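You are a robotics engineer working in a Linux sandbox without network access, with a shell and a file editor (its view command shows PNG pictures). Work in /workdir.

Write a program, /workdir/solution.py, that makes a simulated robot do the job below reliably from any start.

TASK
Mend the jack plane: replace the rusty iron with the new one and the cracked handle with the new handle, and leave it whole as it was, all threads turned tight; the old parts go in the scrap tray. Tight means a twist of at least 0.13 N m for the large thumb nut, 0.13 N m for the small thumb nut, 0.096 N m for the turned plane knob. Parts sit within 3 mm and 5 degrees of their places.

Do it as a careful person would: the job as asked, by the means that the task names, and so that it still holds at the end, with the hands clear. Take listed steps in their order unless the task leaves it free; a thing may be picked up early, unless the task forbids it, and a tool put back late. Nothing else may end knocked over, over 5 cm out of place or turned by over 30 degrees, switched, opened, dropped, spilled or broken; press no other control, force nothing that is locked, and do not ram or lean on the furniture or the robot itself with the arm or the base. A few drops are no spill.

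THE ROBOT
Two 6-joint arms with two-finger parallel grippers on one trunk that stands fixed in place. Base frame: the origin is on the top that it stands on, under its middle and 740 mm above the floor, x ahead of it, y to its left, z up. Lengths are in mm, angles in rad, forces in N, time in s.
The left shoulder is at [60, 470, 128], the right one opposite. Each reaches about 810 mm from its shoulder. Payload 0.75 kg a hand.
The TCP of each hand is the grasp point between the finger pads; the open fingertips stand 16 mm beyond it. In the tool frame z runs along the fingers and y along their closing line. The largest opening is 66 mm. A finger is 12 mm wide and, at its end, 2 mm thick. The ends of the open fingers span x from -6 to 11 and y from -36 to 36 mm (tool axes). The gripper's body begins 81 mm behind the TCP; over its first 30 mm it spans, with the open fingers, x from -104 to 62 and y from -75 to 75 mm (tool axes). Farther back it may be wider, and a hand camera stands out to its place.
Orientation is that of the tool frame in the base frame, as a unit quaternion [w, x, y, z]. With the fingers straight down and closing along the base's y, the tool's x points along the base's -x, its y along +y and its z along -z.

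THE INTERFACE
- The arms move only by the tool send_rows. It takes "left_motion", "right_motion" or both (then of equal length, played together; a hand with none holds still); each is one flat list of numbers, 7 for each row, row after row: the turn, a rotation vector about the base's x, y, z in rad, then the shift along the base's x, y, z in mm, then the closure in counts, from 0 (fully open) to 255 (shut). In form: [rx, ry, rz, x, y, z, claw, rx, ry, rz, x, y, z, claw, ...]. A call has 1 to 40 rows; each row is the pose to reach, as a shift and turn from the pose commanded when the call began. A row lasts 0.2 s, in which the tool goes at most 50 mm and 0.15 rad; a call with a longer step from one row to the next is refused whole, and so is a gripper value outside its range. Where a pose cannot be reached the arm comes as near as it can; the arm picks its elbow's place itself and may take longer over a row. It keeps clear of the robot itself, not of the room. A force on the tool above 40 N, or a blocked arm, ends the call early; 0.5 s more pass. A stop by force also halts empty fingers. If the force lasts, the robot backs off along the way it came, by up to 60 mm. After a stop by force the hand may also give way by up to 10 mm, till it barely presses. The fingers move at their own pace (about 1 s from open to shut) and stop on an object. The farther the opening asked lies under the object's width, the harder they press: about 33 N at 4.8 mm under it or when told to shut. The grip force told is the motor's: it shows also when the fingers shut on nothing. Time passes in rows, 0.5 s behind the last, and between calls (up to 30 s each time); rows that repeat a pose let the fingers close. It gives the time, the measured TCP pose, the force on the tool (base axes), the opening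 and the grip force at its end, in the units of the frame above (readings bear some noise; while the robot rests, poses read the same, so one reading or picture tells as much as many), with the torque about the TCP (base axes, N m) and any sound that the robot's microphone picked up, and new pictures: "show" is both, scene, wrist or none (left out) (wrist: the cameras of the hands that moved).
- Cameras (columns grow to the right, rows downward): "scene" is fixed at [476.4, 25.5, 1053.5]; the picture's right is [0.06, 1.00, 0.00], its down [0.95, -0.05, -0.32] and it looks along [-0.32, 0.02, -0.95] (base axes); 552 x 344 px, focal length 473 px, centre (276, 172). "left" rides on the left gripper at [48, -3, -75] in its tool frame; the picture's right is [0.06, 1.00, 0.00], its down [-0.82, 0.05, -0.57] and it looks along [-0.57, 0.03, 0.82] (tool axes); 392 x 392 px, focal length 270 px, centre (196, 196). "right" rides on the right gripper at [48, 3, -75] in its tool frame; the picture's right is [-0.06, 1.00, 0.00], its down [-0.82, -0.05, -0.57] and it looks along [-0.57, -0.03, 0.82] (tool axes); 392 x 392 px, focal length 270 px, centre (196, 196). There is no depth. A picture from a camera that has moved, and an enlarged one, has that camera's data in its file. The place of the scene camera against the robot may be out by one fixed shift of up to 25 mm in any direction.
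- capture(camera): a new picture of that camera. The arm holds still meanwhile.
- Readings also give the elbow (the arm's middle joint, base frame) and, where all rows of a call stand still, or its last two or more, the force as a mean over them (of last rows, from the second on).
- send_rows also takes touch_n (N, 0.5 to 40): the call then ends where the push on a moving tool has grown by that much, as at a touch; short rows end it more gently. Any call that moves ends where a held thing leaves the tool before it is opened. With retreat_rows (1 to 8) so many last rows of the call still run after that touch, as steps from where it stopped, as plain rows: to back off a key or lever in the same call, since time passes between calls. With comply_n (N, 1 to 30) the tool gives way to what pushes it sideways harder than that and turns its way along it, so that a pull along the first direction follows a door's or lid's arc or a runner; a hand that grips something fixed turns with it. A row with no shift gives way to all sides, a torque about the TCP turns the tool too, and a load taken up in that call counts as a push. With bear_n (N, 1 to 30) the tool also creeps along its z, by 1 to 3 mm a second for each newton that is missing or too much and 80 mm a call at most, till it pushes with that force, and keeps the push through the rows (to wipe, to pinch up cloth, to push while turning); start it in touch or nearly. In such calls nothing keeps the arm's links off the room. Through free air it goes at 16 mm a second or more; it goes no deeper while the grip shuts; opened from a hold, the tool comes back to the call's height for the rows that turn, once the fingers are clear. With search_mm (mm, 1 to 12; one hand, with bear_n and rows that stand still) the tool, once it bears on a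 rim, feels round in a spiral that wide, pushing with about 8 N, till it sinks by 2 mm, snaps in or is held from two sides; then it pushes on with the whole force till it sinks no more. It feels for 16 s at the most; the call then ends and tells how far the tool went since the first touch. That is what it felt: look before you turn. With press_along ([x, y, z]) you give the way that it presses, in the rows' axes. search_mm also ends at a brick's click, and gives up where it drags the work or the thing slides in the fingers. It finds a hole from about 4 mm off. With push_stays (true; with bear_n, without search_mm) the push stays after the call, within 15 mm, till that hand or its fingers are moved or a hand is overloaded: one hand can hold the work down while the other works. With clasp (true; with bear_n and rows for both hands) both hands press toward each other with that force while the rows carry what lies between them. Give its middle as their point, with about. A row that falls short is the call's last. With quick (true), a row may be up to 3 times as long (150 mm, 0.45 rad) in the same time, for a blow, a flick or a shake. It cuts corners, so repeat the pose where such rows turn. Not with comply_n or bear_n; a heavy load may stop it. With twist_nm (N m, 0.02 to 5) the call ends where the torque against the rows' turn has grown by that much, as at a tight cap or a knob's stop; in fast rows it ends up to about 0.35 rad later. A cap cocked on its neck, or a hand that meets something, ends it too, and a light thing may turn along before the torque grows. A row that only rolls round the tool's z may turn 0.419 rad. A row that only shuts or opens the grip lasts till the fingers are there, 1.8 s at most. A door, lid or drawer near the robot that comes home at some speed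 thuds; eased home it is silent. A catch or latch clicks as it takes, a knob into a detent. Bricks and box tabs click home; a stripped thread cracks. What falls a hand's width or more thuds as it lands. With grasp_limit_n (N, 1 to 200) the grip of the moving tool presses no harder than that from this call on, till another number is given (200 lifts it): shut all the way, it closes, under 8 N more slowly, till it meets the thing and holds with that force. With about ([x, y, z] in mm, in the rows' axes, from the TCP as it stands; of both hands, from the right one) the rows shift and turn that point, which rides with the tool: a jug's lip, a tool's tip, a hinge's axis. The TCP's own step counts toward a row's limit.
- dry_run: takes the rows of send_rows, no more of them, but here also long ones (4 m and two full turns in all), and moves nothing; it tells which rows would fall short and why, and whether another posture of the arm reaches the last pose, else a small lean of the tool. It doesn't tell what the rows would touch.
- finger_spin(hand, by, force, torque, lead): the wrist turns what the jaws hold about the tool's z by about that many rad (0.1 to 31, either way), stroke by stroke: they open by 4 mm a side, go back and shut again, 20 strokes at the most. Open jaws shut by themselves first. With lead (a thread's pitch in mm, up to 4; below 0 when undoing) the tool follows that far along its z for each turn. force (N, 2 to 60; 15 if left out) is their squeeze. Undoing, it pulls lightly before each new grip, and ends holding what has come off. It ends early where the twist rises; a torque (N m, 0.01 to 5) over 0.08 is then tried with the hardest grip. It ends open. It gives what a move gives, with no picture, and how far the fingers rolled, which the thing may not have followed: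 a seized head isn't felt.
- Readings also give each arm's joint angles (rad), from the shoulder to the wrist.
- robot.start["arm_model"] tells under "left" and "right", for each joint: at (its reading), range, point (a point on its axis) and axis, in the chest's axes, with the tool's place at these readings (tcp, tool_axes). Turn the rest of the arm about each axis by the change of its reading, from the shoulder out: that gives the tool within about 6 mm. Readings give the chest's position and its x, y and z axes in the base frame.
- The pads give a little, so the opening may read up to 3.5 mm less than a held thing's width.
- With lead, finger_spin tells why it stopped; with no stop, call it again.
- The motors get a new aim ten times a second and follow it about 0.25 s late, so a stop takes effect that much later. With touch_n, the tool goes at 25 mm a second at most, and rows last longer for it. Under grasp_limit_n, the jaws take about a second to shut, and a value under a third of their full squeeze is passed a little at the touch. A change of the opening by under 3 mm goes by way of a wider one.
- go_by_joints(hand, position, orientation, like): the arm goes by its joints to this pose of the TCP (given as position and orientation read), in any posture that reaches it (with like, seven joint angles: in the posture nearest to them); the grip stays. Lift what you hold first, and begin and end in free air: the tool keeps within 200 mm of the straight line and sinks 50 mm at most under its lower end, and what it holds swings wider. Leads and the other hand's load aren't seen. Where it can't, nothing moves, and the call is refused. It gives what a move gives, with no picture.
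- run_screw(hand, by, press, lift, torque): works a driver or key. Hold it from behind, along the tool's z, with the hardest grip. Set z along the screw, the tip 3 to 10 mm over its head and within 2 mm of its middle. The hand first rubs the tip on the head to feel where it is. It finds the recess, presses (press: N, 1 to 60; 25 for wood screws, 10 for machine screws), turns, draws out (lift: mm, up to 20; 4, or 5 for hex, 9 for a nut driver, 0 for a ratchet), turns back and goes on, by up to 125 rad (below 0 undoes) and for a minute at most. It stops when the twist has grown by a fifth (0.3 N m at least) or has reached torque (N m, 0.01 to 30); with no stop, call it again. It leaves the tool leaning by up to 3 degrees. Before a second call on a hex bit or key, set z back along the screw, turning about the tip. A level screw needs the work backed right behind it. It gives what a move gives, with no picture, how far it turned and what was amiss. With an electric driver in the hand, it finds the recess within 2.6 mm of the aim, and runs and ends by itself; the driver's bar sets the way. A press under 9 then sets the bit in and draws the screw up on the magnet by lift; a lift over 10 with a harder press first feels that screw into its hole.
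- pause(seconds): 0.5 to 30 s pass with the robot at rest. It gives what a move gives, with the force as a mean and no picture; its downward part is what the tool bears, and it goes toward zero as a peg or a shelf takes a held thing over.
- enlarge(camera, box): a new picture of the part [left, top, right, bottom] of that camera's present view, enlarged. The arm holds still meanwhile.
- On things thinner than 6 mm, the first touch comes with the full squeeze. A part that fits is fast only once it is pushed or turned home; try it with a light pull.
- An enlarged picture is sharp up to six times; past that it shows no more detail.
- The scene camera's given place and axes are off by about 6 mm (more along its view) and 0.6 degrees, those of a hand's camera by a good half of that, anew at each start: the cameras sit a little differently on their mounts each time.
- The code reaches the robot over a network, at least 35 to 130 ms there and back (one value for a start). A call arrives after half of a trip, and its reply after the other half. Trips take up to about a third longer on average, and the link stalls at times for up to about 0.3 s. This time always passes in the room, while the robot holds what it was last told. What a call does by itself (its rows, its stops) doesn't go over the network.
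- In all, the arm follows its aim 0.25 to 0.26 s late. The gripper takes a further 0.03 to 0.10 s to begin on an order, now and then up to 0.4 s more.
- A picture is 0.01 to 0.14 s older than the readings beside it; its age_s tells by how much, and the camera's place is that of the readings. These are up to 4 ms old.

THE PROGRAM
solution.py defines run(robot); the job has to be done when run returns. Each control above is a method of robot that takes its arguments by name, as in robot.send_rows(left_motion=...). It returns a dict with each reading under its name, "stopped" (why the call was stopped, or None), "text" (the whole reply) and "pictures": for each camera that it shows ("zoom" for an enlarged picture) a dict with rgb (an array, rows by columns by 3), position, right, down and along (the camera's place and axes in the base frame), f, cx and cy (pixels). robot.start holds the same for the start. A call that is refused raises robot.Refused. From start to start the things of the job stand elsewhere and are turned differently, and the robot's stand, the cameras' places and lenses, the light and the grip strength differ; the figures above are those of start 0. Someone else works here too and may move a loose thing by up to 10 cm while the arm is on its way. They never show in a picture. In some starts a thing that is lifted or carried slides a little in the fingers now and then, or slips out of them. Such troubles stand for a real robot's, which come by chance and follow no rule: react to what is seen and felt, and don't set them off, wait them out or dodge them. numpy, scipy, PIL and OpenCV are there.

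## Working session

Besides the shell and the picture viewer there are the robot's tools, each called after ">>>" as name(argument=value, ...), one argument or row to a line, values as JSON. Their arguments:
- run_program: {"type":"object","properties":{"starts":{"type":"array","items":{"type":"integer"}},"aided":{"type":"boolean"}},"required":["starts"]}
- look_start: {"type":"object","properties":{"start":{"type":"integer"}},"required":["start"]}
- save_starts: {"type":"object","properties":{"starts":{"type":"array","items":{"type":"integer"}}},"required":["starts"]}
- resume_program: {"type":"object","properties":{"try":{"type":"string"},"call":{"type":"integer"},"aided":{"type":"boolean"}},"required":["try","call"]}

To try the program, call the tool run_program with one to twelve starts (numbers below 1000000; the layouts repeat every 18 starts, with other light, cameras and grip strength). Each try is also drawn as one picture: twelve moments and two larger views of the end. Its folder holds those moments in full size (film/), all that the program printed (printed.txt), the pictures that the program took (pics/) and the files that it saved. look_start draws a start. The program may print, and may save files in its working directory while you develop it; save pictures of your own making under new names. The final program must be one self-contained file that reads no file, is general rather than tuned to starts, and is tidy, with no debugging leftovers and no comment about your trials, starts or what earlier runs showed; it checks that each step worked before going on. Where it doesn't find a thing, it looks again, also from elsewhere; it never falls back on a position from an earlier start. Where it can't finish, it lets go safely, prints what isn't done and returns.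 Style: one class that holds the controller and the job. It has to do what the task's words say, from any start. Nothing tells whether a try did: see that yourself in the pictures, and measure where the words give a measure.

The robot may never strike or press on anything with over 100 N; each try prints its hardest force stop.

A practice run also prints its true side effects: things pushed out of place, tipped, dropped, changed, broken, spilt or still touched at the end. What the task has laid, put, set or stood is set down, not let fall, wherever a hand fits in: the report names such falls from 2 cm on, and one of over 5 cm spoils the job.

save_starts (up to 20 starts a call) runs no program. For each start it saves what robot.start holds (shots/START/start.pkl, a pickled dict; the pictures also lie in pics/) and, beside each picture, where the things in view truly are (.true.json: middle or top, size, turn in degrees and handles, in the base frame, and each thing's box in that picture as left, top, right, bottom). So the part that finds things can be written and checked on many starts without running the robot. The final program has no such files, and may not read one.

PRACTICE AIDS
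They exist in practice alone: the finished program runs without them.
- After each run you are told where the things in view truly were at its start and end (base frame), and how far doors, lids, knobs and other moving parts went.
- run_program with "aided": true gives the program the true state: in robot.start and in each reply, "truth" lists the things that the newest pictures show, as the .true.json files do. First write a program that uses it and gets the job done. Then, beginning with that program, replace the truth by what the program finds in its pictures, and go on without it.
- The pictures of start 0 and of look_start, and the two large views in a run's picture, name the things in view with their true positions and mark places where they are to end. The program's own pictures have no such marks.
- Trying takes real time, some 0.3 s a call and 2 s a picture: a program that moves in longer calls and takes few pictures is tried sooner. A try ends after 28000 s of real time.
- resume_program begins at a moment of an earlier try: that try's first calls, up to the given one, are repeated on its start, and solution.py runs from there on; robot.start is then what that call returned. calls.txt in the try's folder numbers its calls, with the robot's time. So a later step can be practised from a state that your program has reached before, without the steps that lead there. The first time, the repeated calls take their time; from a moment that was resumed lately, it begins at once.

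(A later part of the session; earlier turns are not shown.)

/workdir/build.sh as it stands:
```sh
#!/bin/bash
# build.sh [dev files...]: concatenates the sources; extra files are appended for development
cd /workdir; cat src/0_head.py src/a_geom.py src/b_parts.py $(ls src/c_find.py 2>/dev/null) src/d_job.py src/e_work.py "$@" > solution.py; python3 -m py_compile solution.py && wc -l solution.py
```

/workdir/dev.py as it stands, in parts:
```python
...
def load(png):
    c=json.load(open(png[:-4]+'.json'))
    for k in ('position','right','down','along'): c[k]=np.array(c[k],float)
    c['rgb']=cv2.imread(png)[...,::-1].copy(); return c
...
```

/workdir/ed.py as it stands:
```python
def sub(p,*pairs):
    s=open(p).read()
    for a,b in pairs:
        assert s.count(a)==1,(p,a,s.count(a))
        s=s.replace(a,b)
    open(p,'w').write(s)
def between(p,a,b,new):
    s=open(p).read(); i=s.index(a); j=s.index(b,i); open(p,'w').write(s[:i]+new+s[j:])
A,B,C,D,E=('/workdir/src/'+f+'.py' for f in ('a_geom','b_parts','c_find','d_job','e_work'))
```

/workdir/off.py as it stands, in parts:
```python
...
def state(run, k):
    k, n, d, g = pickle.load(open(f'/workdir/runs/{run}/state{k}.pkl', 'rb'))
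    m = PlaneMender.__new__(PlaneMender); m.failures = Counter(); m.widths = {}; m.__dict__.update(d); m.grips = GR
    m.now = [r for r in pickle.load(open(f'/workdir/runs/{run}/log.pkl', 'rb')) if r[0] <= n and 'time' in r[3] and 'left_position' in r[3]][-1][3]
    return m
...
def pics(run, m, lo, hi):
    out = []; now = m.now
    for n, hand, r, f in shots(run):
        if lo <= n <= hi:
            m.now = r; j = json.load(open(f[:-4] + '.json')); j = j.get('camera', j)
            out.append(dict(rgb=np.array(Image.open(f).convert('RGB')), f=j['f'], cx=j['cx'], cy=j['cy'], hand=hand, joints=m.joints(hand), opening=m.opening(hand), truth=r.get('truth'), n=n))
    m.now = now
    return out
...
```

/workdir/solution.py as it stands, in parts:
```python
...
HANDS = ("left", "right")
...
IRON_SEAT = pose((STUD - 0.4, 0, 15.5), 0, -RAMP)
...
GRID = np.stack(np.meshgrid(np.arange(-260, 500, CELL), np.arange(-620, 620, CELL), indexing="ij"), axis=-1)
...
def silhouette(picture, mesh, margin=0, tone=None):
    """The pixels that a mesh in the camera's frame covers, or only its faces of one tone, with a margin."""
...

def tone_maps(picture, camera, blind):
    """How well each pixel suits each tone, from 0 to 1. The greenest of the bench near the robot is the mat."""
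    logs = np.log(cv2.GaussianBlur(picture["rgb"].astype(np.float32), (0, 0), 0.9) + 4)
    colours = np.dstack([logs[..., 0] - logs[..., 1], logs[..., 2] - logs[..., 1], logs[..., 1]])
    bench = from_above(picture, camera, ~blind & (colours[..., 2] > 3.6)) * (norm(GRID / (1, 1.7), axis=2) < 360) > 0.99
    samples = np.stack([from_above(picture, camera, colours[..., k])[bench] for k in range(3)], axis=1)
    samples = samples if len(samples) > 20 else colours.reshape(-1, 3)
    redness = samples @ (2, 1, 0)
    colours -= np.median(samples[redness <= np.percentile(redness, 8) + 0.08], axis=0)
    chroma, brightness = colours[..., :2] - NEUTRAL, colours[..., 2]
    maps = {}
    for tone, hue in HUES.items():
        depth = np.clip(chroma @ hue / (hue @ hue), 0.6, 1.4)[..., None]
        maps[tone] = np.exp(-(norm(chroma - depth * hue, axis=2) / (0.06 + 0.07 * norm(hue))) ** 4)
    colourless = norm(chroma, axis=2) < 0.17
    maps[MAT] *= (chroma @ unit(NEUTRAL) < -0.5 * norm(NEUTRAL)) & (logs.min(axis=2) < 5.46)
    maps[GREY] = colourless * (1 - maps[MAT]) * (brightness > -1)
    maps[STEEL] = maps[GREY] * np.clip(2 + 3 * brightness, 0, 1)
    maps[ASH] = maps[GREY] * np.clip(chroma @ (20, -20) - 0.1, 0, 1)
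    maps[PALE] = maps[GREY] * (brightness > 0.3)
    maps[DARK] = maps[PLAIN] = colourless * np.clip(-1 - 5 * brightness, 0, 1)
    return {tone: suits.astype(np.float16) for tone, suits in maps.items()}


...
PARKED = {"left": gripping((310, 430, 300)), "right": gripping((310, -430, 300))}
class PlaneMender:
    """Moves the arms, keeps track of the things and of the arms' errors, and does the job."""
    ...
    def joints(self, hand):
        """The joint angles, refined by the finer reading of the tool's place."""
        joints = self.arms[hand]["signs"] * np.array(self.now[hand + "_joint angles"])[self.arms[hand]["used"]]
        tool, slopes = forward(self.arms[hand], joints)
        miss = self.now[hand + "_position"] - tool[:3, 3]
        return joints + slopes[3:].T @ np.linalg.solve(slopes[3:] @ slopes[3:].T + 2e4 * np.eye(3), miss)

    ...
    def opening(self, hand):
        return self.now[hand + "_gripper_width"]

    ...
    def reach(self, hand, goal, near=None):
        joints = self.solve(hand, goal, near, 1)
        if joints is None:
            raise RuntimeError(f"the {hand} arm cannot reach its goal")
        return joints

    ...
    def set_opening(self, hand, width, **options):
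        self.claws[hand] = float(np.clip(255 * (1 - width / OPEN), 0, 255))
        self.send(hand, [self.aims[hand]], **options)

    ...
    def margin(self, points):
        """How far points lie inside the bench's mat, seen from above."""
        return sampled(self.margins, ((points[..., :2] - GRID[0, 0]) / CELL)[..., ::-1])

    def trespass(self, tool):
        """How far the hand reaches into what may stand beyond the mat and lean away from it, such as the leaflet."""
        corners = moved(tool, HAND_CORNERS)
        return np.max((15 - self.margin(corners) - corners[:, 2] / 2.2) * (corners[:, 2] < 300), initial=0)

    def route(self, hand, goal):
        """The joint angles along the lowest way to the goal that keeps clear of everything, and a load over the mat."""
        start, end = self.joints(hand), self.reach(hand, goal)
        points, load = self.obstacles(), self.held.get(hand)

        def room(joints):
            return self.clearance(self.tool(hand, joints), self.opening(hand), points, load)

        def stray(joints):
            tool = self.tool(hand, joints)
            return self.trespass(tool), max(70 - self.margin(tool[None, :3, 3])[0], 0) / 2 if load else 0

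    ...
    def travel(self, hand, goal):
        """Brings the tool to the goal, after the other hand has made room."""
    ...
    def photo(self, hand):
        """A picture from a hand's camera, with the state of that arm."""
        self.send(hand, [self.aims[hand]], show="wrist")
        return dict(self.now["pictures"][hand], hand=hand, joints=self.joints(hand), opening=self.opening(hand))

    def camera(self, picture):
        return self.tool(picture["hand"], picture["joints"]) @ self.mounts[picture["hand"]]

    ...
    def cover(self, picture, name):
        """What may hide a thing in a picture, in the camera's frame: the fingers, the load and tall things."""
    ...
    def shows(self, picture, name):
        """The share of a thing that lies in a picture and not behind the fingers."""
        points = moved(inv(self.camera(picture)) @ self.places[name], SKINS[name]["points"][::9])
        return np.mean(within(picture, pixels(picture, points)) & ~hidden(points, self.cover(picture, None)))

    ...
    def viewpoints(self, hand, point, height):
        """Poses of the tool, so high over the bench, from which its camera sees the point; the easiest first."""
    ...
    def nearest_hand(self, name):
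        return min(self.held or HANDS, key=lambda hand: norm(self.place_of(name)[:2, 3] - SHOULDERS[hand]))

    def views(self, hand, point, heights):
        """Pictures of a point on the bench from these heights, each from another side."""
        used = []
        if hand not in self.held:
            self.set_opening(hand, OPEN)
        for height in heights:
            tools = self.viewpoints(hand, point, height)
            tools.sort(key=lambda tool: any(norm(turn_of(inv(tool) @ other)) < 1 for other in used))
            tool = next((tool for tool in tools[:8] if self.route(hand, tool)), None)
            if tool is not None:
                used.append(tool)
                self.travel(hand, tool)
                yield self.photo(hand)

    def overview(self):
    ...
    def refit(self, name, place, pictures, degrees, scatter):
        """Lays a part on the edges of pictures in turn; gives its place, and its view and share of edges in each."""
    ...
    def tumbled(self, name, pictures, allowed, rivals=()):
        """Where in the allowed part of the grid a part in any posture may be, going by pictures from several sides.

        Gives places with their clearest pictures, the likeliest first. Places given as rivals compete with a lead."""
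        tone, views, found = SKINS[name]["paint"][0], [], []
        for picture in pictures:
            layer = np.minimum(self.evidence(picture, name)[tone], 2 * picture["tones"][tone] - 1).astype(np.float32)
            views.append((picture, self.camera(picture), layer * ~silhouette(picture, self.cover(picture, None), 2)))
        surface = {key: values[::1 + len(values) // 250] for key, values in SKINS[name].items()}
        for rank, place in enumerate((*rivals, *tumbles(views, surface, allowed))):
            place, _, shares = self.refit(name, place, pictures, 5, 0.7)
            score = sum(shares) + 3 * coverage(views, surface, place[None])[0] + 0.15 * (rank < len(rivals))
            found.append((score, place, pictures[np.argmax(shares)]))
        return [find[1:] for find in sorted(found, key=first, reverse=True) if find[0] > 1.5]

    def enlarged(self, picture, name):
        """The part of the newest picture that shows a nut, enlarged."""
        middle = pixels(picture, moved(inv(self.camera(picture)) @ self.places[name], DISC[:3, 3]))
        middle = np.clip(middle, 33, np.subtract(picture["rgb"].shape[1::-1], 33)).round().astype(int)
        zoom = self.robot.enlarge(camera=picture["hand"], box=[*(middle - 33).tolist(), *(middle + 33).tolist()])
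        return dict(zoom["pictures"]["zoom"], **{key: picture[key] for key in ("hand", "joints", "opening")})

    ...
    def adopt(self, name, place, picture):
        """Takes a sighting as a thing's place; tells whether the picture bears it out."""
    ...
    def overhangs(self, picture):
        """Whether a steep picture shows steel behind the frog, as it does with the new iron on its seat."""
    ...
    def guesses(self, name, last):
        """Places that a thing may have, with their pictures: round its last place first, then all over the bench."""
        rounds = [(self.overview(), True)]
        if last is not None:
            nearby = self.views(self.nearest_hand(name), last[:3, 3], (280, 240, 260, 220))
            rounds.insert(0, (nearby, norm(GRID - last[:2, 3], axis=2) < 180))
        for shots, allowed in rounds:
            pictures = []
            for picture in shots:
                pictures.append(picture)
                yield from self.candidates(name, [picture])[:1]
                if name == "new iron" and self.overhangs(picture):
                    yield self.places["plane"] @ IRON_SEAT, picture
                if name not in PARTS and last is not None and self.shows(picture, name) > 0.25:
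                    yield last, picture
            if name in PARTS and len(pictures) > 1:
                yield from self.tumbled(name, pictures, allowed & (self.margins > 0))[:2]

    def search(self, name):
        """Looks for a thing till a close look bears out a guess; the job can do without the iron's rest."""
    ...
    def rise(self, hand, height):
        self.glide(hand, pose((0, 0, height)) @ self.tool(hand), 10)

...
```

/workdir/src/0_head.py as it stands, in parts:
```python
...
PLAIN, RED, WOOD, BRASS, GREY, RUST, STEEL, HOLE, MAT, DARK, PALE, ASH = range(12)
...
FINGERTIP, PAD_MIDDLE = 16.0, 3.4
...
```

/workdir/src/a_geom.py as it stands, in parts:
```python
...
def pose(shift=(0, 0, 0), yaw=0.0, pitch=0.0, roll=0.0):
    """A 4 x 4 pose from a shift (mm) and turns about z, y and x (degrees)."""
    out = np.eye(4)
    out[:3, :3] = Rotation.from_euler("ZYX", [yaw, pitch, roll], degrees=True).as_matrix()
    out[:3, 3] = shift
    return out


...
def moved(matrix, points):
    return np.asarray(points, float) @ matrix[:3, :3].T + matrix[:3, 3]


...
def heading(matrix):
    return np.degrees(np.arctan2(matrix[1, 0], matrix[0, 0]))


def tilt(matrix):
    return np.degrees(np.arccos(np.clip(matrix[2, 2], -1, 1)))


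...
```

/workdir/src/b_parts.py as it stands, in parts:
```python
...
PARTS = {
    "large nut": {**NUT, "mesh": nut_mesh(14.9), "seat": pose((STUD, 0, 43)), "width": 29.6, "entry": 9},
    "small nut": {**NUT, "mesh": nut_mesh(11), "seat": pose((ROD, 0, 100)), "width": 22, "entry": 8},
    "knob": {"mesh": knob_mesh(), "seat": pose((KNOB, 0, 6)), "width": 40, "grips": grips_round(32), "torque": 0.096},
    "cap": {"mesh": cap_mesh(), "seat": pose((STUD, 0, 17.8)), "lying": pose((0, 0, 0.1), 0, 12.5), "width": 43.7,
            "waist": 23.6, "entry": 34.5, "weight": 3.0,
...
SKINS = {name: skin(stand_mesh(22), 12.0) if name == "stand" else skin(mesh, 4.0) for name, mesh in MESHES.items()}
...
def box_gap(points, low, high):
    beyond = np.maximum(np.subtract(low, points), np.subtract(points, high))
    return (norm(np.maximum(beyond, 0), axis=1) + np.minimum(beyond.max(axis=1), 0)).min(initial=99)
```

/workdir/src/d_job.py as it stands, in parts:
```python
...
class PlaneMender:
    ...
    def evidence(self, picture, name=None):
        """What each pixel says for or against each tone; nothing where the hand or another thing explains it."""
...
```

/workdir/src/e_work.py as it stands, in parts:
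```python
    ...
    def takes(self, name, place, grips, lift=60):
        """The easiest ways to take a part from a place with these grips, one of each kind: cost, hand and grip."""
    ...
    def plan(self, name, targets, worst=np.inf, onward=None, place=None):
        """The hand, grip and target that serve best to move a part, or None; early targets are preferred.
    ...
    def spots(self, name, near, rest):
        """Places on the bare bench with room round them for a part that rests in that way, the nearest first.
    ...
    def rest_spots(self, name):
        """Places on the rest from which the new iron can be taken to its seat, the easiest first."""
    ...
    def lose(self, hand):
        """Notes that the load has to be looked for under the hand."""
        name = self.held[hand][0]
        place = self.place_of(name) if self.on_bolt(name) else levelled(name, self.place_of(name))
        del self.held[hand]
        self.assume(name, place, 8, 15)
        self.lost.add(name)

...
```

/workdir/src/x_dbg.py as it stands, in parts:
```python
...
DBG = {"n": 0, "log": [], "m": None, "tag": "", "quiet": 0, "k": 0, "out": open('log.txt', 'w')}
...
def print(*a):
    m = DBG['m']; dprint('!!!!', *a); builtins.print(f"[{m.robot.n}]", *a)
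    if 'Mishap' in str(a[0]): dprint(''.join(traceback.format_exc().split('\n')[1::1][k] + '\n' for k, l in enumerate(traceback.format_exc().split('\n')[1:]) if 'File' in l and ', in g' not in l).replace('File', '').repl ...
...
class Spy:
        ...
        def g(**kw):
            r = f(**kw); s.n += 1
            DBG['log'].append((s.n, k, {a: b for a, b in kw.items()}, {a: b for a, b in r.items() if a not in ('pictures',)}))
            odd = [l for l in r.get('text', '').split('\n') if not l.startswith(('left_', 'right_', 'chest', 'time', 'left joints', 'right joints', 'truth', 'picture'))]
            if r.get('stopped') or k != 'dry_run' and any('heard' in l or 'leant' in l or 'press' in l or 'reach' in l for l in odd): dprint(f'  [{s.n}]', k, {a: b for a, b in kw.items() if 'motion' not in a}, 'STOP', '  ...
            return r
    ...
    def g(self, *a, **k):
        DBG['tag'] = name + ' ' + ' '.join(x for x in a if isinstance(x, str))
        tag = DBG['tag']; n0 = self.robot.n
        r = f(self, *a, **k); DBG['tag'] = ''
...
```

```bash
cd /workdir && cat > t_k.py <<'E'
from off import *
name='new iron'
for r,k,idx in ((250,'6r308',1),(252,'6r277',0),(254,'6r289',0),(255,'6r280',0)):
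    m=state(f'052_start{r}',k)
    for h in list(m.held): m.lose(h)
    m.lost=set()
    F=pickle.load(open(f'/tmp/f{r}.pkl','rb')); pts=moved(m.places['plane'],SKINS['plane']['points']); sk=SKINS[name]['points']
    print(r,'gaps',[round(box_gap(moved(inv(f[1]),pts),sk.min(0),sk.max(0)),1) for f in F[:5]], [int((abs(moved(inv(f[1]),pts))<(55,21,2)).all(1).sum()) for f in F[:5]], [(inv(m.places['plane'])@f[1])[:3,3].round(0) for f in F[:3]])
    m.places[name]=F[idx][1]
    T=m.takes(name,m.places[name],m.grips[name]); print('  takes',[(round(c,1),h,(g@pose((0,0,FINGERTIP)))[:3,3].round(0),round(180-tilt(m.places[name]@g))) for c,h,g in T[:4]])
    t=time.time(); c=m.plan(name,m.rest_spots(name)) or m.plan(name,m.spots(name,m.places[name][:2,3],PARTS[name]['lying'])); print('  plan',c and (c[0],c[2][:3,3]),round(time.time()-t,1))
E
python3 t_k.py; sed -n 1,50p src/b_parts.py
```

```text
250 gaps [np.float64(-1.9), np.float64(-1.3), np.float64(-2.0), np.float64(-2.0), np.float64(-1.8)] [54, 2, 63, 18, 32] [array([-23.,   0.,  31.]), array([-25.,  12.,  32.]), array([-45.,  -0.,  26.])]
  takes []
  plan None 2.8
252 gaps [np.float64(-1.9), np.float64(-1.9), np.float64(-1.9), np.float64(-1.8), np.float64(-1.4)] [2, 6, 4, 5, 4] [array([-27.,   6.,  33.]), array([-19.,  -2.,  31.]), array([-52.,   2.,  30.])]
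  takes []
  plan None 2.8
254 gaps [np.float64(-1.9), np.float64(-1.8), np.float64(-2.0), np.float64(-1.9), np.float64(-1.7)] [4, 4, 4, 4, 4] [array([-54.,  -1.,  34.]), array([-54.,  -1.,  34.]), array([-54.,  -1.,  34.])]
  takes [(np.float64(0.6), 'right', array([44.,  0., -6.]), 26), (np.float64(0.6), 'right', array([51.,  0., -6.]), 26), (np.float64(0.7), 'right', array([44.,  0., -7.]), 38), (np.float64(0.7), 'right', array([51.,  0., -5.]), 38)]
  plan ('right', array([ 80., -95.,   2.])) 2.2
255 gaps [np.float64(-2.0), np.float64(-1.9), np.float64(-2.0), np.float64(-1.9), np.float64(-2.0)] [20, 19, 23, 1, 10] [array([-35.,   1.,  39.]), array([-35.,   1.,  39.]), array([-35.,   1.,  39.])]
  takes [(np.float64(0.5), 'right', array([44.,  0., -6.]), 39), (np.float64(0.5), 'right', array([51.,  0., -6.]), 39), (np.float64(1.3), 'right', array([51.,  0., -5.]), 51), (np.float64(2.5), 'right', array([44.,  0., -1.]), 39)]
  plan ('left', array([211.86, 338.35,  13.98])) 2.9


# --------------------------------------------------------------------------- the things (mm)
UP, DOWN = (0, 0, 1), (0, 0, -1)
STUD, ROD, KNOB, SOLE, RAMP, COLLAR = -16.3, 97.7, -120.3, 5.6, 12.0, 16.2


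def body_mesh():
    """The bare plane: its origin is the middle of the sole, and x runs from the toe to the heel."""
    wall = [(-150, 0), (150, 0), (150, 7.6), (13.3, 10.3), (-14.6, 21.1), (-41.1, 26.3), (-60.2, 26.3),
            (-80.6, 22.1), (-105.4, 10.1), (-150, 7.1)]
    return joined(prism(wall, 24.6, 28, STEEL), prism(wall, -28, -24.6, STEEL),
                  block((-150, 150), (-24.6, 24.6), (0, SOLE), PLAIN),
                  prism([(-51, SOLE), (20.3, SOLE), (20.3, 21.3), (-51, 6.2)], -24.5, 24.5, PLAIN),
                  placed(lathe([(3, 12), (3, 50.3), (1.9, 52)], PLAIN, 12, 50), pose((STUD, 0, 0))),
                  placed(lathe([(3, 6), (3, 106.3), (1.9, 108)], PLAIN, 12, 50), pose((ROD, 0, 0))))


def knob_mesh():
    return lathe([(14, 0), (13.9, 3), (10.1, 10), (9.3, 14), (11, 20), (18.7, 32), (20.15, 38), (17.5, 46),
                  (10.7, 50), (5, 51)], WOOD, 32)


def iron_mesh(tone):
    blade = prism([(-60, -2), (60, -2), (60, 2), (-51, 2), (-60, -1.7)], -23.7, 23.7, tone)
    return joined(blade, mark(circle(4, 2.05), UP, HOLE), mark([(-51, -23.7, 2.02), (-51, 23.7, 2.02)], UP, PLAIN))


def cap_mesh():
    mesh = prism([(-42.7, -9.6), (29.7, 6.5), (30.1, 16.8), (17.9, 24.2), (-14.5, 24.4), (-29.9, 11.3),
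                  (-42.8, -6.3)], -21.85, 21.85, RED)
    mesh["sharp"][:] = True
    return joined(mesh, mark(circle(4, 24.5), UP, HOLE),
                  placed(mark(circle(4, -0.2), DOWN, HOLE), pose(pitch=-12.5)))


def nut_mesh(radius):
    return joined(lathe([(COLLAR / 2, 0), (COLLAR / 2, 4.2)], BRASS),
                  lathe([(radius, 4.2), (radius, 12.6), (radius - 0.7, 13.5)], BRASS),
                  mark(circle(radius - 0.5, 13.4), UP, HOLE), mark(circle(3.1, 13.55), UP, HOLE),
                  mark(circle(3.1, -0.05), DOWN, HOLE))


def handle_mesh(tone):
    profile = [(-39.4, 0), (39, 0), (40.1, 8), (28.5, 15.8), (14.5, 71.4), (15.8, 79.6), (28.1, 87.2), (29.1, 93.4),
               (-17.2, 94.1), (-23.2, 85.8), (-21.9, 68.4), (-11.7, 25.7), (-19.5, 15.1), (-39, 11.6)]
    return joined(prism(profile, -11.9, 11.9, tone, 1.1), mark(circle(4, 94), UP, HOLE))


def rest_mesh():
```

```bash
cd /workdir && python3 - <<'E'
from ed import *
sub(D, ('''    def route(self, hand, goal):
''', '''    def route(self, hand, goal, start=None):
'''),
 ('''        start, end = self.joints(hand), self.reach(hand, goal)
''', '''        start, end = self.joints(hand) if start is None else self.reach(hand, start), self.reach(hand, goal)
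'''),
 ('''        """Pictures of a point on the bench from these heights, each from another side."""''', '''        """Pictures of a point on the bench from these heights, each from another side that has a way there and back."""'''),
 ('''            tool = next((tool for tool in tools[:8] if self.route(hand, tool)), None)
            if tool is not None:
                used.append(tool)
                self.travel(hand, tool)
                yield self.photo(hand)
''', '''            for tool in tools[:8]:
                if self.trespass(tool) < 30 and self.route(hand, tool) and self.route(hand, PARKED[hand], tool):
                    used.append(tool)
                    self.travel(hand, tool)
                    yield self.photo(hand)
                    break
'''),
 ('''    def enlarged(self, picture, name):
''', '''    def askew(self, pictures):
        """The likeliest place of the new iron aslant on the plane, with a picture; steel on steel, only edges tell."""
        slants = np.random.default_rng(0).uniform((-45, -12, 10, -25, -40, -30), (25, 12, 28, 25, 15, 30), (150, 6))
        found = []
        for *shift, yaw, pitch, roll in slants:
            place = self.places["plane"] @ pose(IRON_SEAT[:3, 3] + shift, yaw, pitch, roll)
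            place, _, shares = self.refit("new iron", place, pictures, 10, 0.7)
            found.append((np.mean(shares), place, pictures[np.argmax(shares)]))
        return [find[1:] for find in [max(found, key=first)] if find[0] > 0.77]

    def enlarged(self, picture, name):
'''),
 ('''            if name in PARTS and len(pictures) > 1:
''', '''            if name == "new iron" and sum(self.shows(picture, "plane") > 0.5 for picture in pictures) > 1:
                yield from self.askew([picture for picture in pictures if self.shows(picture, "plane") > 0.5])
            if name in PARTS and len(pictures) > 1:
'''))
E
./build.sh; awk 'length>120' solution.py; cat mkresume.py; cat > t_l.py <<'E'
from off import *
import sys
# do the new viewpoint rules change the usual choice?
bad=0; n=0
for run in sorted(glob.glob('runs/04[58]_*'))[::2]+['runs/052_start259']:
    m=state(run[5:],3)
    for name in ('plane','tray','new handle','new iron'):
        for hand in (HANDS if name=='plane' else [m.nearest_hand(name)]):
            T=m.viewpoints(hand,m.places[name][:3,3],150)[:4]
            ok=[(m.trespass(t)<30, m.route(hand,PARKED[hand],t) is not None) for t in T]; n+=len(T)
            if not np.all(ok): print(run,name,hand,ok)
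print(n)
E
time python3 t_l.py
```

```text
2114 solution.py
import sys,pickle,base64
b=open(f'runs/{sys.argv[1]}/state{sys.argv[2]}.pkl','rb').read()
open('src/x_state.py','w').write(f'STATE = {base64.b64encode(b)!r}\n'+(f'LAST = {sys.argv[3]}\n' if len(sys.argv)>3 else '')+('RECOVER = 1\n' if 'r' in sys.argv[2] else ''))
print('call',pickle.loads(b)[1])
218
real	0m22.426s
user	0m22.342s
sys	0m0.056s
```

```bash
cd /workdir && python3 - <<'E'
from ed import *
sub(D, ('''            if name == "new iron" and sum(self.shows(picture, "plane") > 0.5 for picture in pictures) > 1:
                yield from self.askew([picture for picture in pictures if self.shows(picture, "plane") > 0.5])
''', '''            of_plane = [picture for picture in pictures if name == "new iron" and self.shows(picture, "plane") > 0.5]
            if len(of_plane) > 1:
                yield from self.askew(of_plane)
'''))
E
cat > src/x_slant.py <<'E'


LAST = 7
_thread = PlaneMender.thread
def thread(m, hand, name, depth, attempt, **o):
    if name == 'new iron' and not DBG.get('dropped'):
        DBG['dropped'] = 1
        w = 255 * (1 - (m.opening(hand) + 8) / 66)
        m.now = m.robot.send_rows(**{hand + '_motion': np.ravel([np.r_[np.zeros(6), max(w, 0)]] * 3).tolist()})
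        m.rise(hand, 10); m.set_opening(hand, 0)
        raise RuntimeError("INJECTED drop")
    return _thread(m, hand, name, depth, attempt, **o)
PlaneMender.thread = thread
E
./build.sh; awk 'length>120' solution.py; ./build.sh src/x_dbg.py src/x_slant.py
```

```text
2115 solution.py
2223 solution.py
```

>>> run_program(
  starts=[254,255,252,251],
  aided=true,
)

```text
start 254: the program ran to its end; ended at 609 s after 238 calls; force stops 0; side effects: none; picture: runs/053_start254/film.png
truly, at the start (base frame, mm): jack plane middle [161.0, 28.0, 54.0], turned 111.0 degrees; new iron middle [262.0, 318.0, 14.0], turned 107.0 degrees; lever cap middle [170.0, 7.0, 26.0], turned 111.0 degrees; new handle middle [33.0, 146.0, 47.0], turned -96.0 degrees; turned plane knob middle [205.0, -84.0, 32.0], turned 111.0 degrees; large thumb nut middle [167.0, 13.0, 50.0], turned 111.0 degrees; small thumb nut middle [125.0, 119.0, 107.0], turned 111.0 degrees; rusty iron middle [167.0, 13.0, 16.0], turned 111.0 degrees; cracked handle middle [125.0, 119.0, 53.0], turned 111.0 degrees; scrap top [160.0, -230.0, 4.0], turned 90.0 degrees; iron rest middle [233.0, 309.0, 6.0], turned 107.0 degrees; scrap tray middle [160.0, -230.0, 14.0], turned 90.0 degrees
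truly, at the end (base frame, mm): jack plane middle [161.0, 31.0, 54.0], turned 112.0 degrees; new iron middle [168.0, 14.0, 16.0], turned 112.0 degrees; lever cap middle [226.0, 174.0, 9.0], turned 178.0 degrees; new handle middle [33.0, 146.0, 47.0], turned -96.0 degrees; turned plane knob middle [206.0, -81.0, 32.0], turned 112.0 degrees; large thumb nut middle [239.0, 75.0, 7.0], turned -165.0 degrees; small thumb nut middle [124.0, 121.0, 107.0], turned 112.0 degrees; rusty iron middle [218.0, -226.0, 6.0], turned -90.0 degrees; cracked handle middle [124.0, 121.0, 53.0], turned 112.0 degrees; scrap top [160.0, -230.0, 4.0], turned 90.0 degrees; iron rest middle [233.0, 309.0, 6.0], turned 107.0 degrees; scrap tray middle [160.0, -230.0, 14.0], turned 90.0 degrees
[224] Mishap: INJECTED drop.
[238] The plane is mended.

start 255: the program ran to its end; ended at 596 s after 246 calls; force stops 0; side effects: none; picture: runs/053_start255/film.png
truly, at the start (base frame, mm): jack plane middle [145.0, 60.0, 54.0], turned 100.0 degrees; new iron middle [214.0, 352.0, 14.0], turned 101.0 degrees; lever cap middle [149.0, 38.0, 26.0], turned 100.0 degrees; new handle middle [274.0, 29.0, 47.0], turned 114.0 degrees; turned plane knob middle [166.0, -58.0, 32.0], turned 100.0 degrees; large thumb nut middle [147.0, 44.0, 50.0], turned 100.0 degrees; small thumb nut middle [127.0, 156.0, 107.0], turned 100.0 degrees; rusty iron middle [148.0, 43.0, 16.0], turned 100.0 degrees; cracked handle middle [127.0, 156.0, 53.0], turned 100.0 degrees; scrap top [160.0, -230.0, 4.0], turned 90.0 degrees; scrap tray middle [160.0, -230.0, 14.0], turned 90.0 degrees; iron rest middle [184.0, 346.0, 6.0], turned 101.0 degrees
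truly, at the end (base frame, mm): jack plane middle [145.0, 61.0, 54.0], turned 100.0 degrees; new iron middle [149.0, 44.0, 16.0], turned 99.0 degrees; lever cap middle [10.0, 179.0, 9.0], turned 0.0 degrees; new handle middle [274.0, 29.0, 47.0], turned 114.0 degrees; turned plane knob middle [166.0, -57.0, 32.0], turned 100.0 degrees; large thumb nut middle [233.0, 128.0, 7.0], turned -101.0 degrees; small thumb nut middle [128.0, 158.0, 107.0], turned 100.0 degrees; rusty iron middle [99.0, -230.0, 6.0], turned 90.0 degrees; cracked handle middle [128.0, 158.0, 53.0], turned 100.0 degrees; scrap top [160.0, -230.0, 4.0], turned 90.0 degrees; iron rest middle [184.0, 345.0, 6.0], turned 102.0 degrees; scrap tray middle [160.0, -230.0, 14.0], turned 90.0 degrees
[223] Mishap: INJECTED drop.
[246] The plane is mended.

start 252: the program ran to its end; ended at 2151 s after 631 calls; force stops 0; side effects: none; picture: runs/053_start252/film.png
truly, at the start (base frame, mm): jack plane middle [164.0, -20.0, 54.0], turned 113.0 degrees; new iron middle [243.0, 322.0, 14.0], turned 75.0 degrees; lever cap middle [173.0, -41.0, 26.0], turned 113.0 degrees; new handle middle [53.0, 199.0, 47.0], turned -3.0 degrees; turned plane knob middle [212.0, -130.0, 32.0], turned 113.0 degrees; large thumb nut middle [171.0, -35.0, 50.0], turned 113.0 degrees; small thumb nut middle [126.0, 70.0, 107.0], turned 113.0 degrees; rusty iron middle [171.0, -35.0, 16.0], turned 113.0 degrees; cracked handle middle [126.0, 70.0, 53.0], turned 113.0 degrees; scrap top [210.0, -280.0, 4.0], turned 90.0 degrees; scrap tray middle [210.0, -280.0, 14.0], turned 90.0 degrees; iron rest middle [214.0, 330.0, 6.0], turned 75.0 degrees
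truly, at the end (base frame, mm): jack plane middle [164.0, -22.0, 54.0], turned 113.0 degrees; new iron middle [124.0, -69.0, 16.0], turned 127.0 degrees; lever cap middle [97.0, -110.0, 9.0], turned -46.0 degrees; new handle middle [53.0, 199.0, 47.0], turned -3.0 degrees; turned plane knob middle [211.0, -133.0, 32.0], turned 113.0 degrees; large thumb nut middle [261.0, -15.0, 7.0], turned 153.0 degrees; small thumb nut middle [127.0, 69.0, 107.0], turned 113.0 degrees; rusty iron middle [258.0, -280.0, 6.0], turned 90.0 degrees; cracked handle middle [127.0, 69.0, 53.0], turned 113.0 degrees; scrap top [210.0, -280.0, 4.0], turned 90.0 degrees; iron rest middle [214.0, 330.0, 6.0], turned 75.0 degrees; scrap tray middle [210.0, -280.0, 14.0], turned 90.0 degrees
[220] Mishap: INJECTED drop.
[284] Mishap: the new iron is not to be found.
[341] Mishap: the new iron is not to be found.
[424] Mishap: the new iron is not to be found.
[492] Mishap: the new iron is not to be found.
[561] Mishap: the new iron is not to be found.
[629] Mishap: the new iron is not to be found.
[631] Not done: fit new iron, fit cap, screw on large nut, set aside small nut, scrap cracked handle, fit new handle, screw on small nut, screw on knob, screw on large nut.

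start 251: the program ran to its end; ended at 729 s after 307 calls; force stops 0; side effects: none; picture: runs/053_start251/film.png
truly, at the start (base frame, mm): jack plane middle [166.0, 23.0, 54.0], turned 77.0 degrees; new iron middle [184.0, 303.0, 14.0], turned 64.0 degrees; lever cap middle [161.0, 2.0, 26.0], turned 77.0 degrees; new handle middle [10.0, 128.0, 47.0], turned 116.0 degrees; turned plane knob middle [140.0, -94.0, 32.0], turned 77.0 degrees; large thumb nut middle [162.0, 8.0, 50.0], turned 77.0 degrees; small thumb nut middle [187.0, 119.0, 107.0], turned 77.0 degrees; rusty iron middle [162.0, 7.0, 16.0], turned 77.0 degrees; cracked handle middle [187.0, 119.0, 53.0], turned 77.0 degrees; scrap top [160.0, -280.0, 4.0], turned 90.0 degrees; iron rest middle [157.0, 316.0, 6.0], turned 64.0 degrees; scrap tray middle [160.0, -280.0, 14.0], turned 90.0 degrees
truly, at the end (base frame, mm): jack plane middle [166.0, 26.0, 54.0], turned 77.0 degrees; new iron middle [162.0, 9.0, 16.0], turned 77.0 degrees; lever cap middle [97.0, 146.0, 9.0], turned 90.0 degrees; new handle middle [10.0, 128.0, 47.0], turned 116.0 degrees; turned plane knob middle [138.0, -91.0, 32.0], turned 77.0 degrees; large thumb nut middle [238.0, -47.0, 7.0], turned 46.0 degrees; small thumb nut middle [188.0, 121.0, 107.0], turned 77.0 degrees; rusty iron middle [207.0, -280.0, 6.0], turned 91.0 degrees; cracked handle middle [188.0, 121.0, 53.0], turned 77.0 degrees; scrap top [160.0, -280.0, 4.0], turned 90.0 degrees; iron rest middle [157.0, 316.0, 6.0], turned 64.0 degrees; scrap tray middle [160.0, -280.0, 14.0], turned 90.0 degrees
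[214] Mishap: INJECTED drop.
[307] The plane is mended.
```

```bash
cd /workdir; awk '/INJECTED/{f=1} f{print; n++} n>75{exit}' runs/053_start252/log.txt | grep 'candid\|tumbled\|study\|confirm new' | cut -c1-200 | head -14; awk '/INJECTED/{f=1} f{print}' runs/053_start251/log.txt | grep 'candid\|tumbled\|study\|plan ' | cut -c1-200 | head -14; cat > t_j.py <<'E'
from off import *
run='053_start252'; m=state(run,'6r220'); P=pics(run,m,221,240)[:4]; print([p['n'] for p in P])
for h in list(m.held): m.lose(h)
cv2.imwrite('m.jpg',np.vstack([np.hstack([p['rgb'][:280] for p in P]),np.hstack([np.uint8(np.dstack([127+127*m.evidence(p,'new iron')[STEEL]]*3))[:280] for p in P])])[...,::-1])
E
python3 t_j.py
```

```text
[227-227 t592] candidates new iron [178.5 588.9  20.4] y-179.6 t9.2 ; [185.9 536.5  44.9] y171.2 t7.4 ; [170.7 541.1  43.1] y9.1 t8.2 TRUE new iron [124, -69, 16] 127 144
   fit o073 confirm new iron share 0.90 step [-1.1 -1.1  1.4] [-0.3 -0.8 -0.5]
[227-228 t594] study left new iron False [178.8 589.8  20.1] y-178.0 t10.4 fitted False TRUE new iron [124, -69, 16] 127 144
[230-230 t600] candidates new iron [124.5 -69.8  12.5] y127.0 t12.7 ; [125.9 -68.4  -0.4] y126.7 t6.7 ; [125.8 -69.    1.1] y-52.9 t6.5 TRUE new iron [124, -69, 16] 127 144
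   fit o075 confirm new iron share 0.76 step [-0.6 -1.2  0.2] [ 0.2 -1.6 -4.8]
   fit o076 confirm new iron share 0.59 step [-1.6  1.1 -0.4] [0.1 0.6 0.2]
[230-233 t605] study right new iron False [125.  -69.6   7.6] y126.9 t11.9 fitted False TRUE new iron [124, -69, 16] 127 144
[235-235 t610] candidates new iron  TRUE new iron [124, -69, 16] 127 144
[237-237 t617] candidates new iron  TRUE new iron [124, -69, 16] 127 144
[216-216 t534] plan new iron left tool tilt 12 -> [171.7 295.4  14. ] y-116.3 t0.0
[233-233 t577] candidates plane [166.7  24.3  -0.5] y76.3 t0.5 TRUE jack plan [166, 26, 54] 77 0
[233-240 t594] study left plane True [167.6  26.2  -0. ] y76.4 t0.0 fitted False TRUE jack plan [166, 26, 54] 77 0
[243-243 t599] candidates new iron  TRUE new iron [170, 295, 14] -116 0
[245-245 t605] candidates new iron [172.4 294.7  11. ] y-115.5 t3.2 TRUE new iron [170, 295, 14] -116 0
[245-252 t623] study left new iron True [171.6 294.9  14. ] y-116.1 t0.0 fitted False TRUE new iron [170, 295, 14] -116 0
[255-255 t630] candidates rest  TRUE iron rest [157, 316, 6] 64 0
[255-262 t645] study left rest True [160.7 314.5   0. ] y63.9 t0.0 fitted False TRUE iron rest [157, 316, 6] 64 0
[262-262 t645] plan new iron left tool tilt 0 -> [163.6  10.   15.5] y76.4 t12.0
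[278-279 t684] look left plane jack plan [166, 26, 54] 77 0 | new iron [162, 10, 72] 76 12 shows 0.204 grip [ 0.4  0.7 -0.1] [-43.8   0.   10.9] h 56.2
[280-281 t687] look left plane jack plan [166, 26, 54] 77 0 | new iron [161, 10, 61] 77 13 shows 0.221 grip [ 0.4  0.7 -0.1] [-43.8   0.   10.9] h 45.3
[285-286 t695] look left plane jack plan [166, 26, 54] 77 0 | new iron [161, 9, 48] 77 13 shows 0.258 grip [ 0.5  0.6 -0.3] [-43.6  -0.1  10.7] h 31.9
[287-288 t698] look left plane jack plan [166, 26, 54] 77 0 | new iron [162, 10, 37] 77 13 shows 0.337 grip [ 0.4  0.6 -0.1] [-43.7   0.1  10.9] h 21.7
[292-293 t705] look left plane jack plan [166, 26, 54] 77 0 | new iron [162, 9, 29] 77 13 shows 0.370 grip [ 0.4  0.6 -0.1] [-43.8   0.1  11.1] h 13.3
[227, 230, 233, 235]
```

View /workdir/m.jpg

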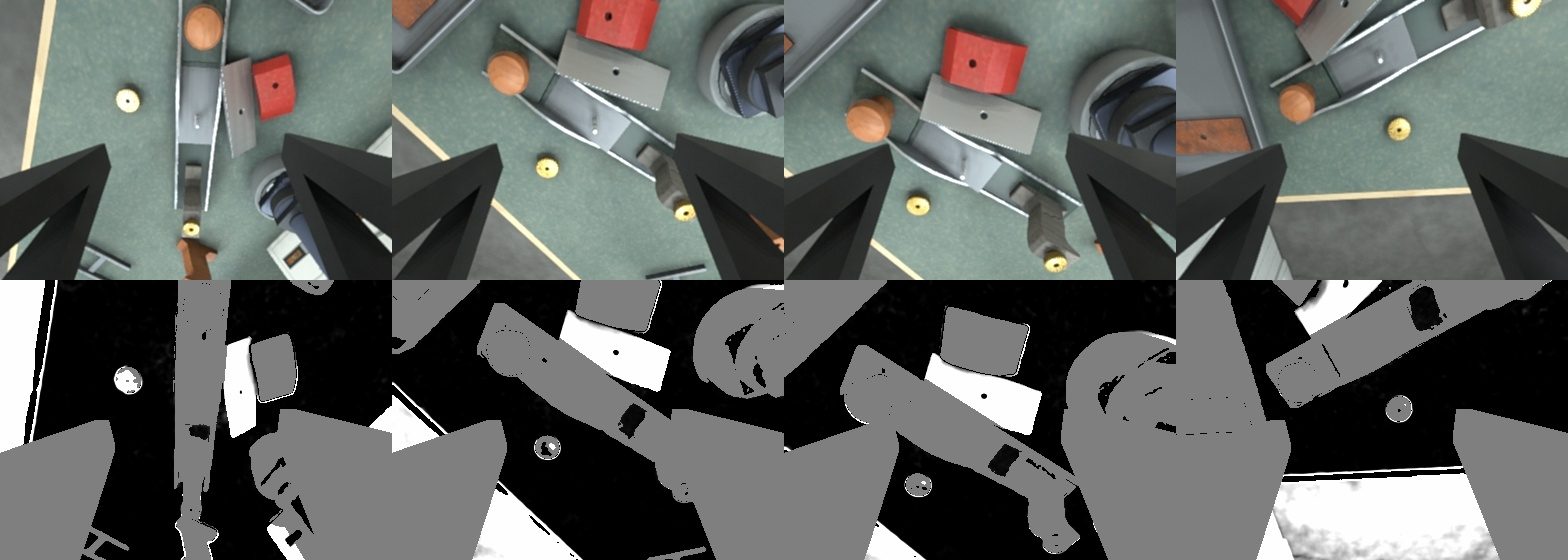

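```bash
cd /workdir && python3 - <<'E'
from ed import *
sub(D, ('''            views.append((picture, self.camera(picture), layer * ~silhouette(picture, self.cover(picture, None), 2)))
''', '''            if tone == STEEL:
                layer = np.minimum(layer, self.margin(on_bench(picture, self.camera(picture))) > 10)
            views.append((picture, self.camera(picture), layer * ~silhouette(picture, self.cover(picture, None), 2)))
'''))
sub(C, ('''def tone_maps(picture, camera, blind):
''', '''def on_bench(picture, camera):
    """Where each pixel's line of sight meets the level of the bench."""
    rows, columns = np.indices(picture["rgb"].shape[:2])
    rays = np.dstack([columns - picture["cx"], rows - picture["cy"], np.full(rows.shape, picture["f"])])
    rays = rays @ camera[:3, :3].T
    return camera[:3, 3] + rays * camera[2, 3] / np.maximum(-rays[..., 2:], 20)


def tone_maps(picture, camera, blind):
'''))
E
./build.sh; awk 'length>120' solution.py; grep -n -A6 "^def sampled" src/a_geom.py; cat > t_j.py <<'E'
from off import *
run='053_start252'; m=state(run,'6r220'); P=[p for p in pics(run,m,221,237) if p['n']!=233]
for h in list(m.held): m.lose(h)
name='new iron'; last=m.places[name]
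F=m.tumbled(name,P,(norm(GRID - last[:2, 3], axis=2) < 180)&(m.margins>0))
for pl,p in F[:3]: print(pl[:3,3],heading(pl),tilt(pl))
print(m.adopt(name,*F[0]), m.places[name][:3,3], tilt(m.places[name]))
T=m.takes(name,m.places[name],m.grips[name]); print('  takes',[(round(c,1),h,(g@pose((0,0,FINGERTIP)))[:3,3].round(0),round(180-tilt(m.places[name]@g))) for c,h,g in T[:4]])
for r,k,n,hi in ((254,'6r289',289,300),(255,'6r280',280,291)):
    run=f'052_start{r}'; m=state(run,k); P=pics(run,m,n+1,hi)
    for h in list(m.held): m.lose(h)
    print([m.overhangs(p) for p in P],[round(m.shows(p,'plane'),2) for p in P],[(pl[:3,3],heading(pl),tilt(pl)) for pl,p in m.askew(P)])
E
python3 t_j.py
```

```text
2125 solution.py
161:def sampled(image, places):
162-    flat = places.reshape(len(places), -1, 2).astype(np.float32)
163-    values = cv2.remap(image, flat, None, cv2.INTER_LINEAR, borderMode=cv2.BORDER_REPLICATE)
164-    return values.reshape(places.shape[:-1] + image.shape[2:])
165-
166-
167-def hidden(points, mesh, slack=0.4):
[124.65 -71.26  13.72] 127.42871043961865 144.116751120139
[124.49 -71.26  13.37] -52.746480082015395 144.2232401594364
[124.55 -71.02  14.57] -52.661449300279514 36.22970486862579
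True [129.57 -71.81  30.61] 40.30164890776298
  takes [(np.float64(1.0), 'right', array([44.,  0., -7.]), 42), (np.float64(8.5), 'right', array([-57.,   0.,  -1.]), 40), (np.float64(15.0), 'right', array([-51.,   0.,  -1.]), 40), (np.float64(17.6), 'right', array([17.,  0., -1.]), 40)]
[np.False_, np.False_, np.False_, np.False_] [np.float64(1.0), np.float64(0.98), np.float64(0.94), np.float64(0.86)] [(array([180.75, -15.64,  33.93]), np.float64(112.00803493381207), np.float64(26.11409014040034))]
[np.False_, np.False_, np.False_, np.False_] [np.float64(0.87), np.float64(0.91), np.float64(1.0), np.float64(0.84)] [(array([156.21,  24.95,  38.39]), np.float64(99.8083292815919), np.float64(39.705594129131846))]
```

```bash
cd /workdir && ./build.sh && rm -rf src_v6 && mkdir src_v6 && cp src/[0a-e]_*.py src_v6/ && sed -n 1,40p solution.py; python3 - <<'E'
import ast,re,collections
s=open('solution.py').read(); t=ast.parse(s)
names=[n.name for n in ast.walk(t) if isinstance(n,(ast.FunctionDef,ast.ClassDef))]
names+=[x.id for n in t.body if isinstance(n,ast.Assign) for tg in n.targets for x in ast.walk(tg) if isinstance(x,ast.Name)]
names+=[(a.asname or a.name) for n in t.body if isinstance(n,(ast.Import,ast.ImportFrom)) for a in n.names]
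print('unused',[n for n in names if len(re.findall(r'\b'+n+r'\b',s))<2])
print('dups',[n for n,c in collections.Counter(names).items() if c>1])
print([l for l in s.split('\n') if re.search(r'truth|open\(|pickle|debug|trial|DBG|imwrite',l)])
E
```

```text
2125 solution.py
"""Mends the jack plane: new iron, new handle, all threads tight, the old parts in the scrap tray."""
from collections import Counter
from functools import partial
from itertools import accumulate, product

import cv2
import numpy as np
from numpy.linalg import inv, norm
from scipy.spatial import Delaunay, cKDTree
from scipy.spatial.transform import Rotation

PLAIN, RED, WOOD, BRASS, GREY, RUST, STEEL, HOLE, MAT, DARK, PALE, ASH = range(12)
EDGE_SLACK = 2.5
FINGERTIP, PAD_MIDDLE = 16.0, 3.4
OPEN, GAPE = 66.0, 13.0
HANDS = ("left", "right")


# --------------------------------------------------------------------------- poses
def first(items):
    return items[0]


def pose(shift=(0, 0, 0), yaw=0.0, pitch=0.0, roll=0.0):
    """A 4 x 4 pose from a shift (mm) and turns about z, y and x (degrees)."""
    out = np.eye(4)
    out[:3, :3] = Rotation.from_euler("ZYX", [yaw, pitch, roll], degrees=True).as_matrix()
    out[:3, 3] = shift
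    return out


def nudge(step):
    """The pose for a rotation vector followed by a shift (six numbers)."""
    out = np.eye(4)
    out[:3, :3] = Rotation.from_rotvec(step[:3]).as_matrix()
    out[:3, 3] = step[3:]
    return out


def turn_of(matrix):
unused ['__init__']
dups ['fit', 'room']
[]
```

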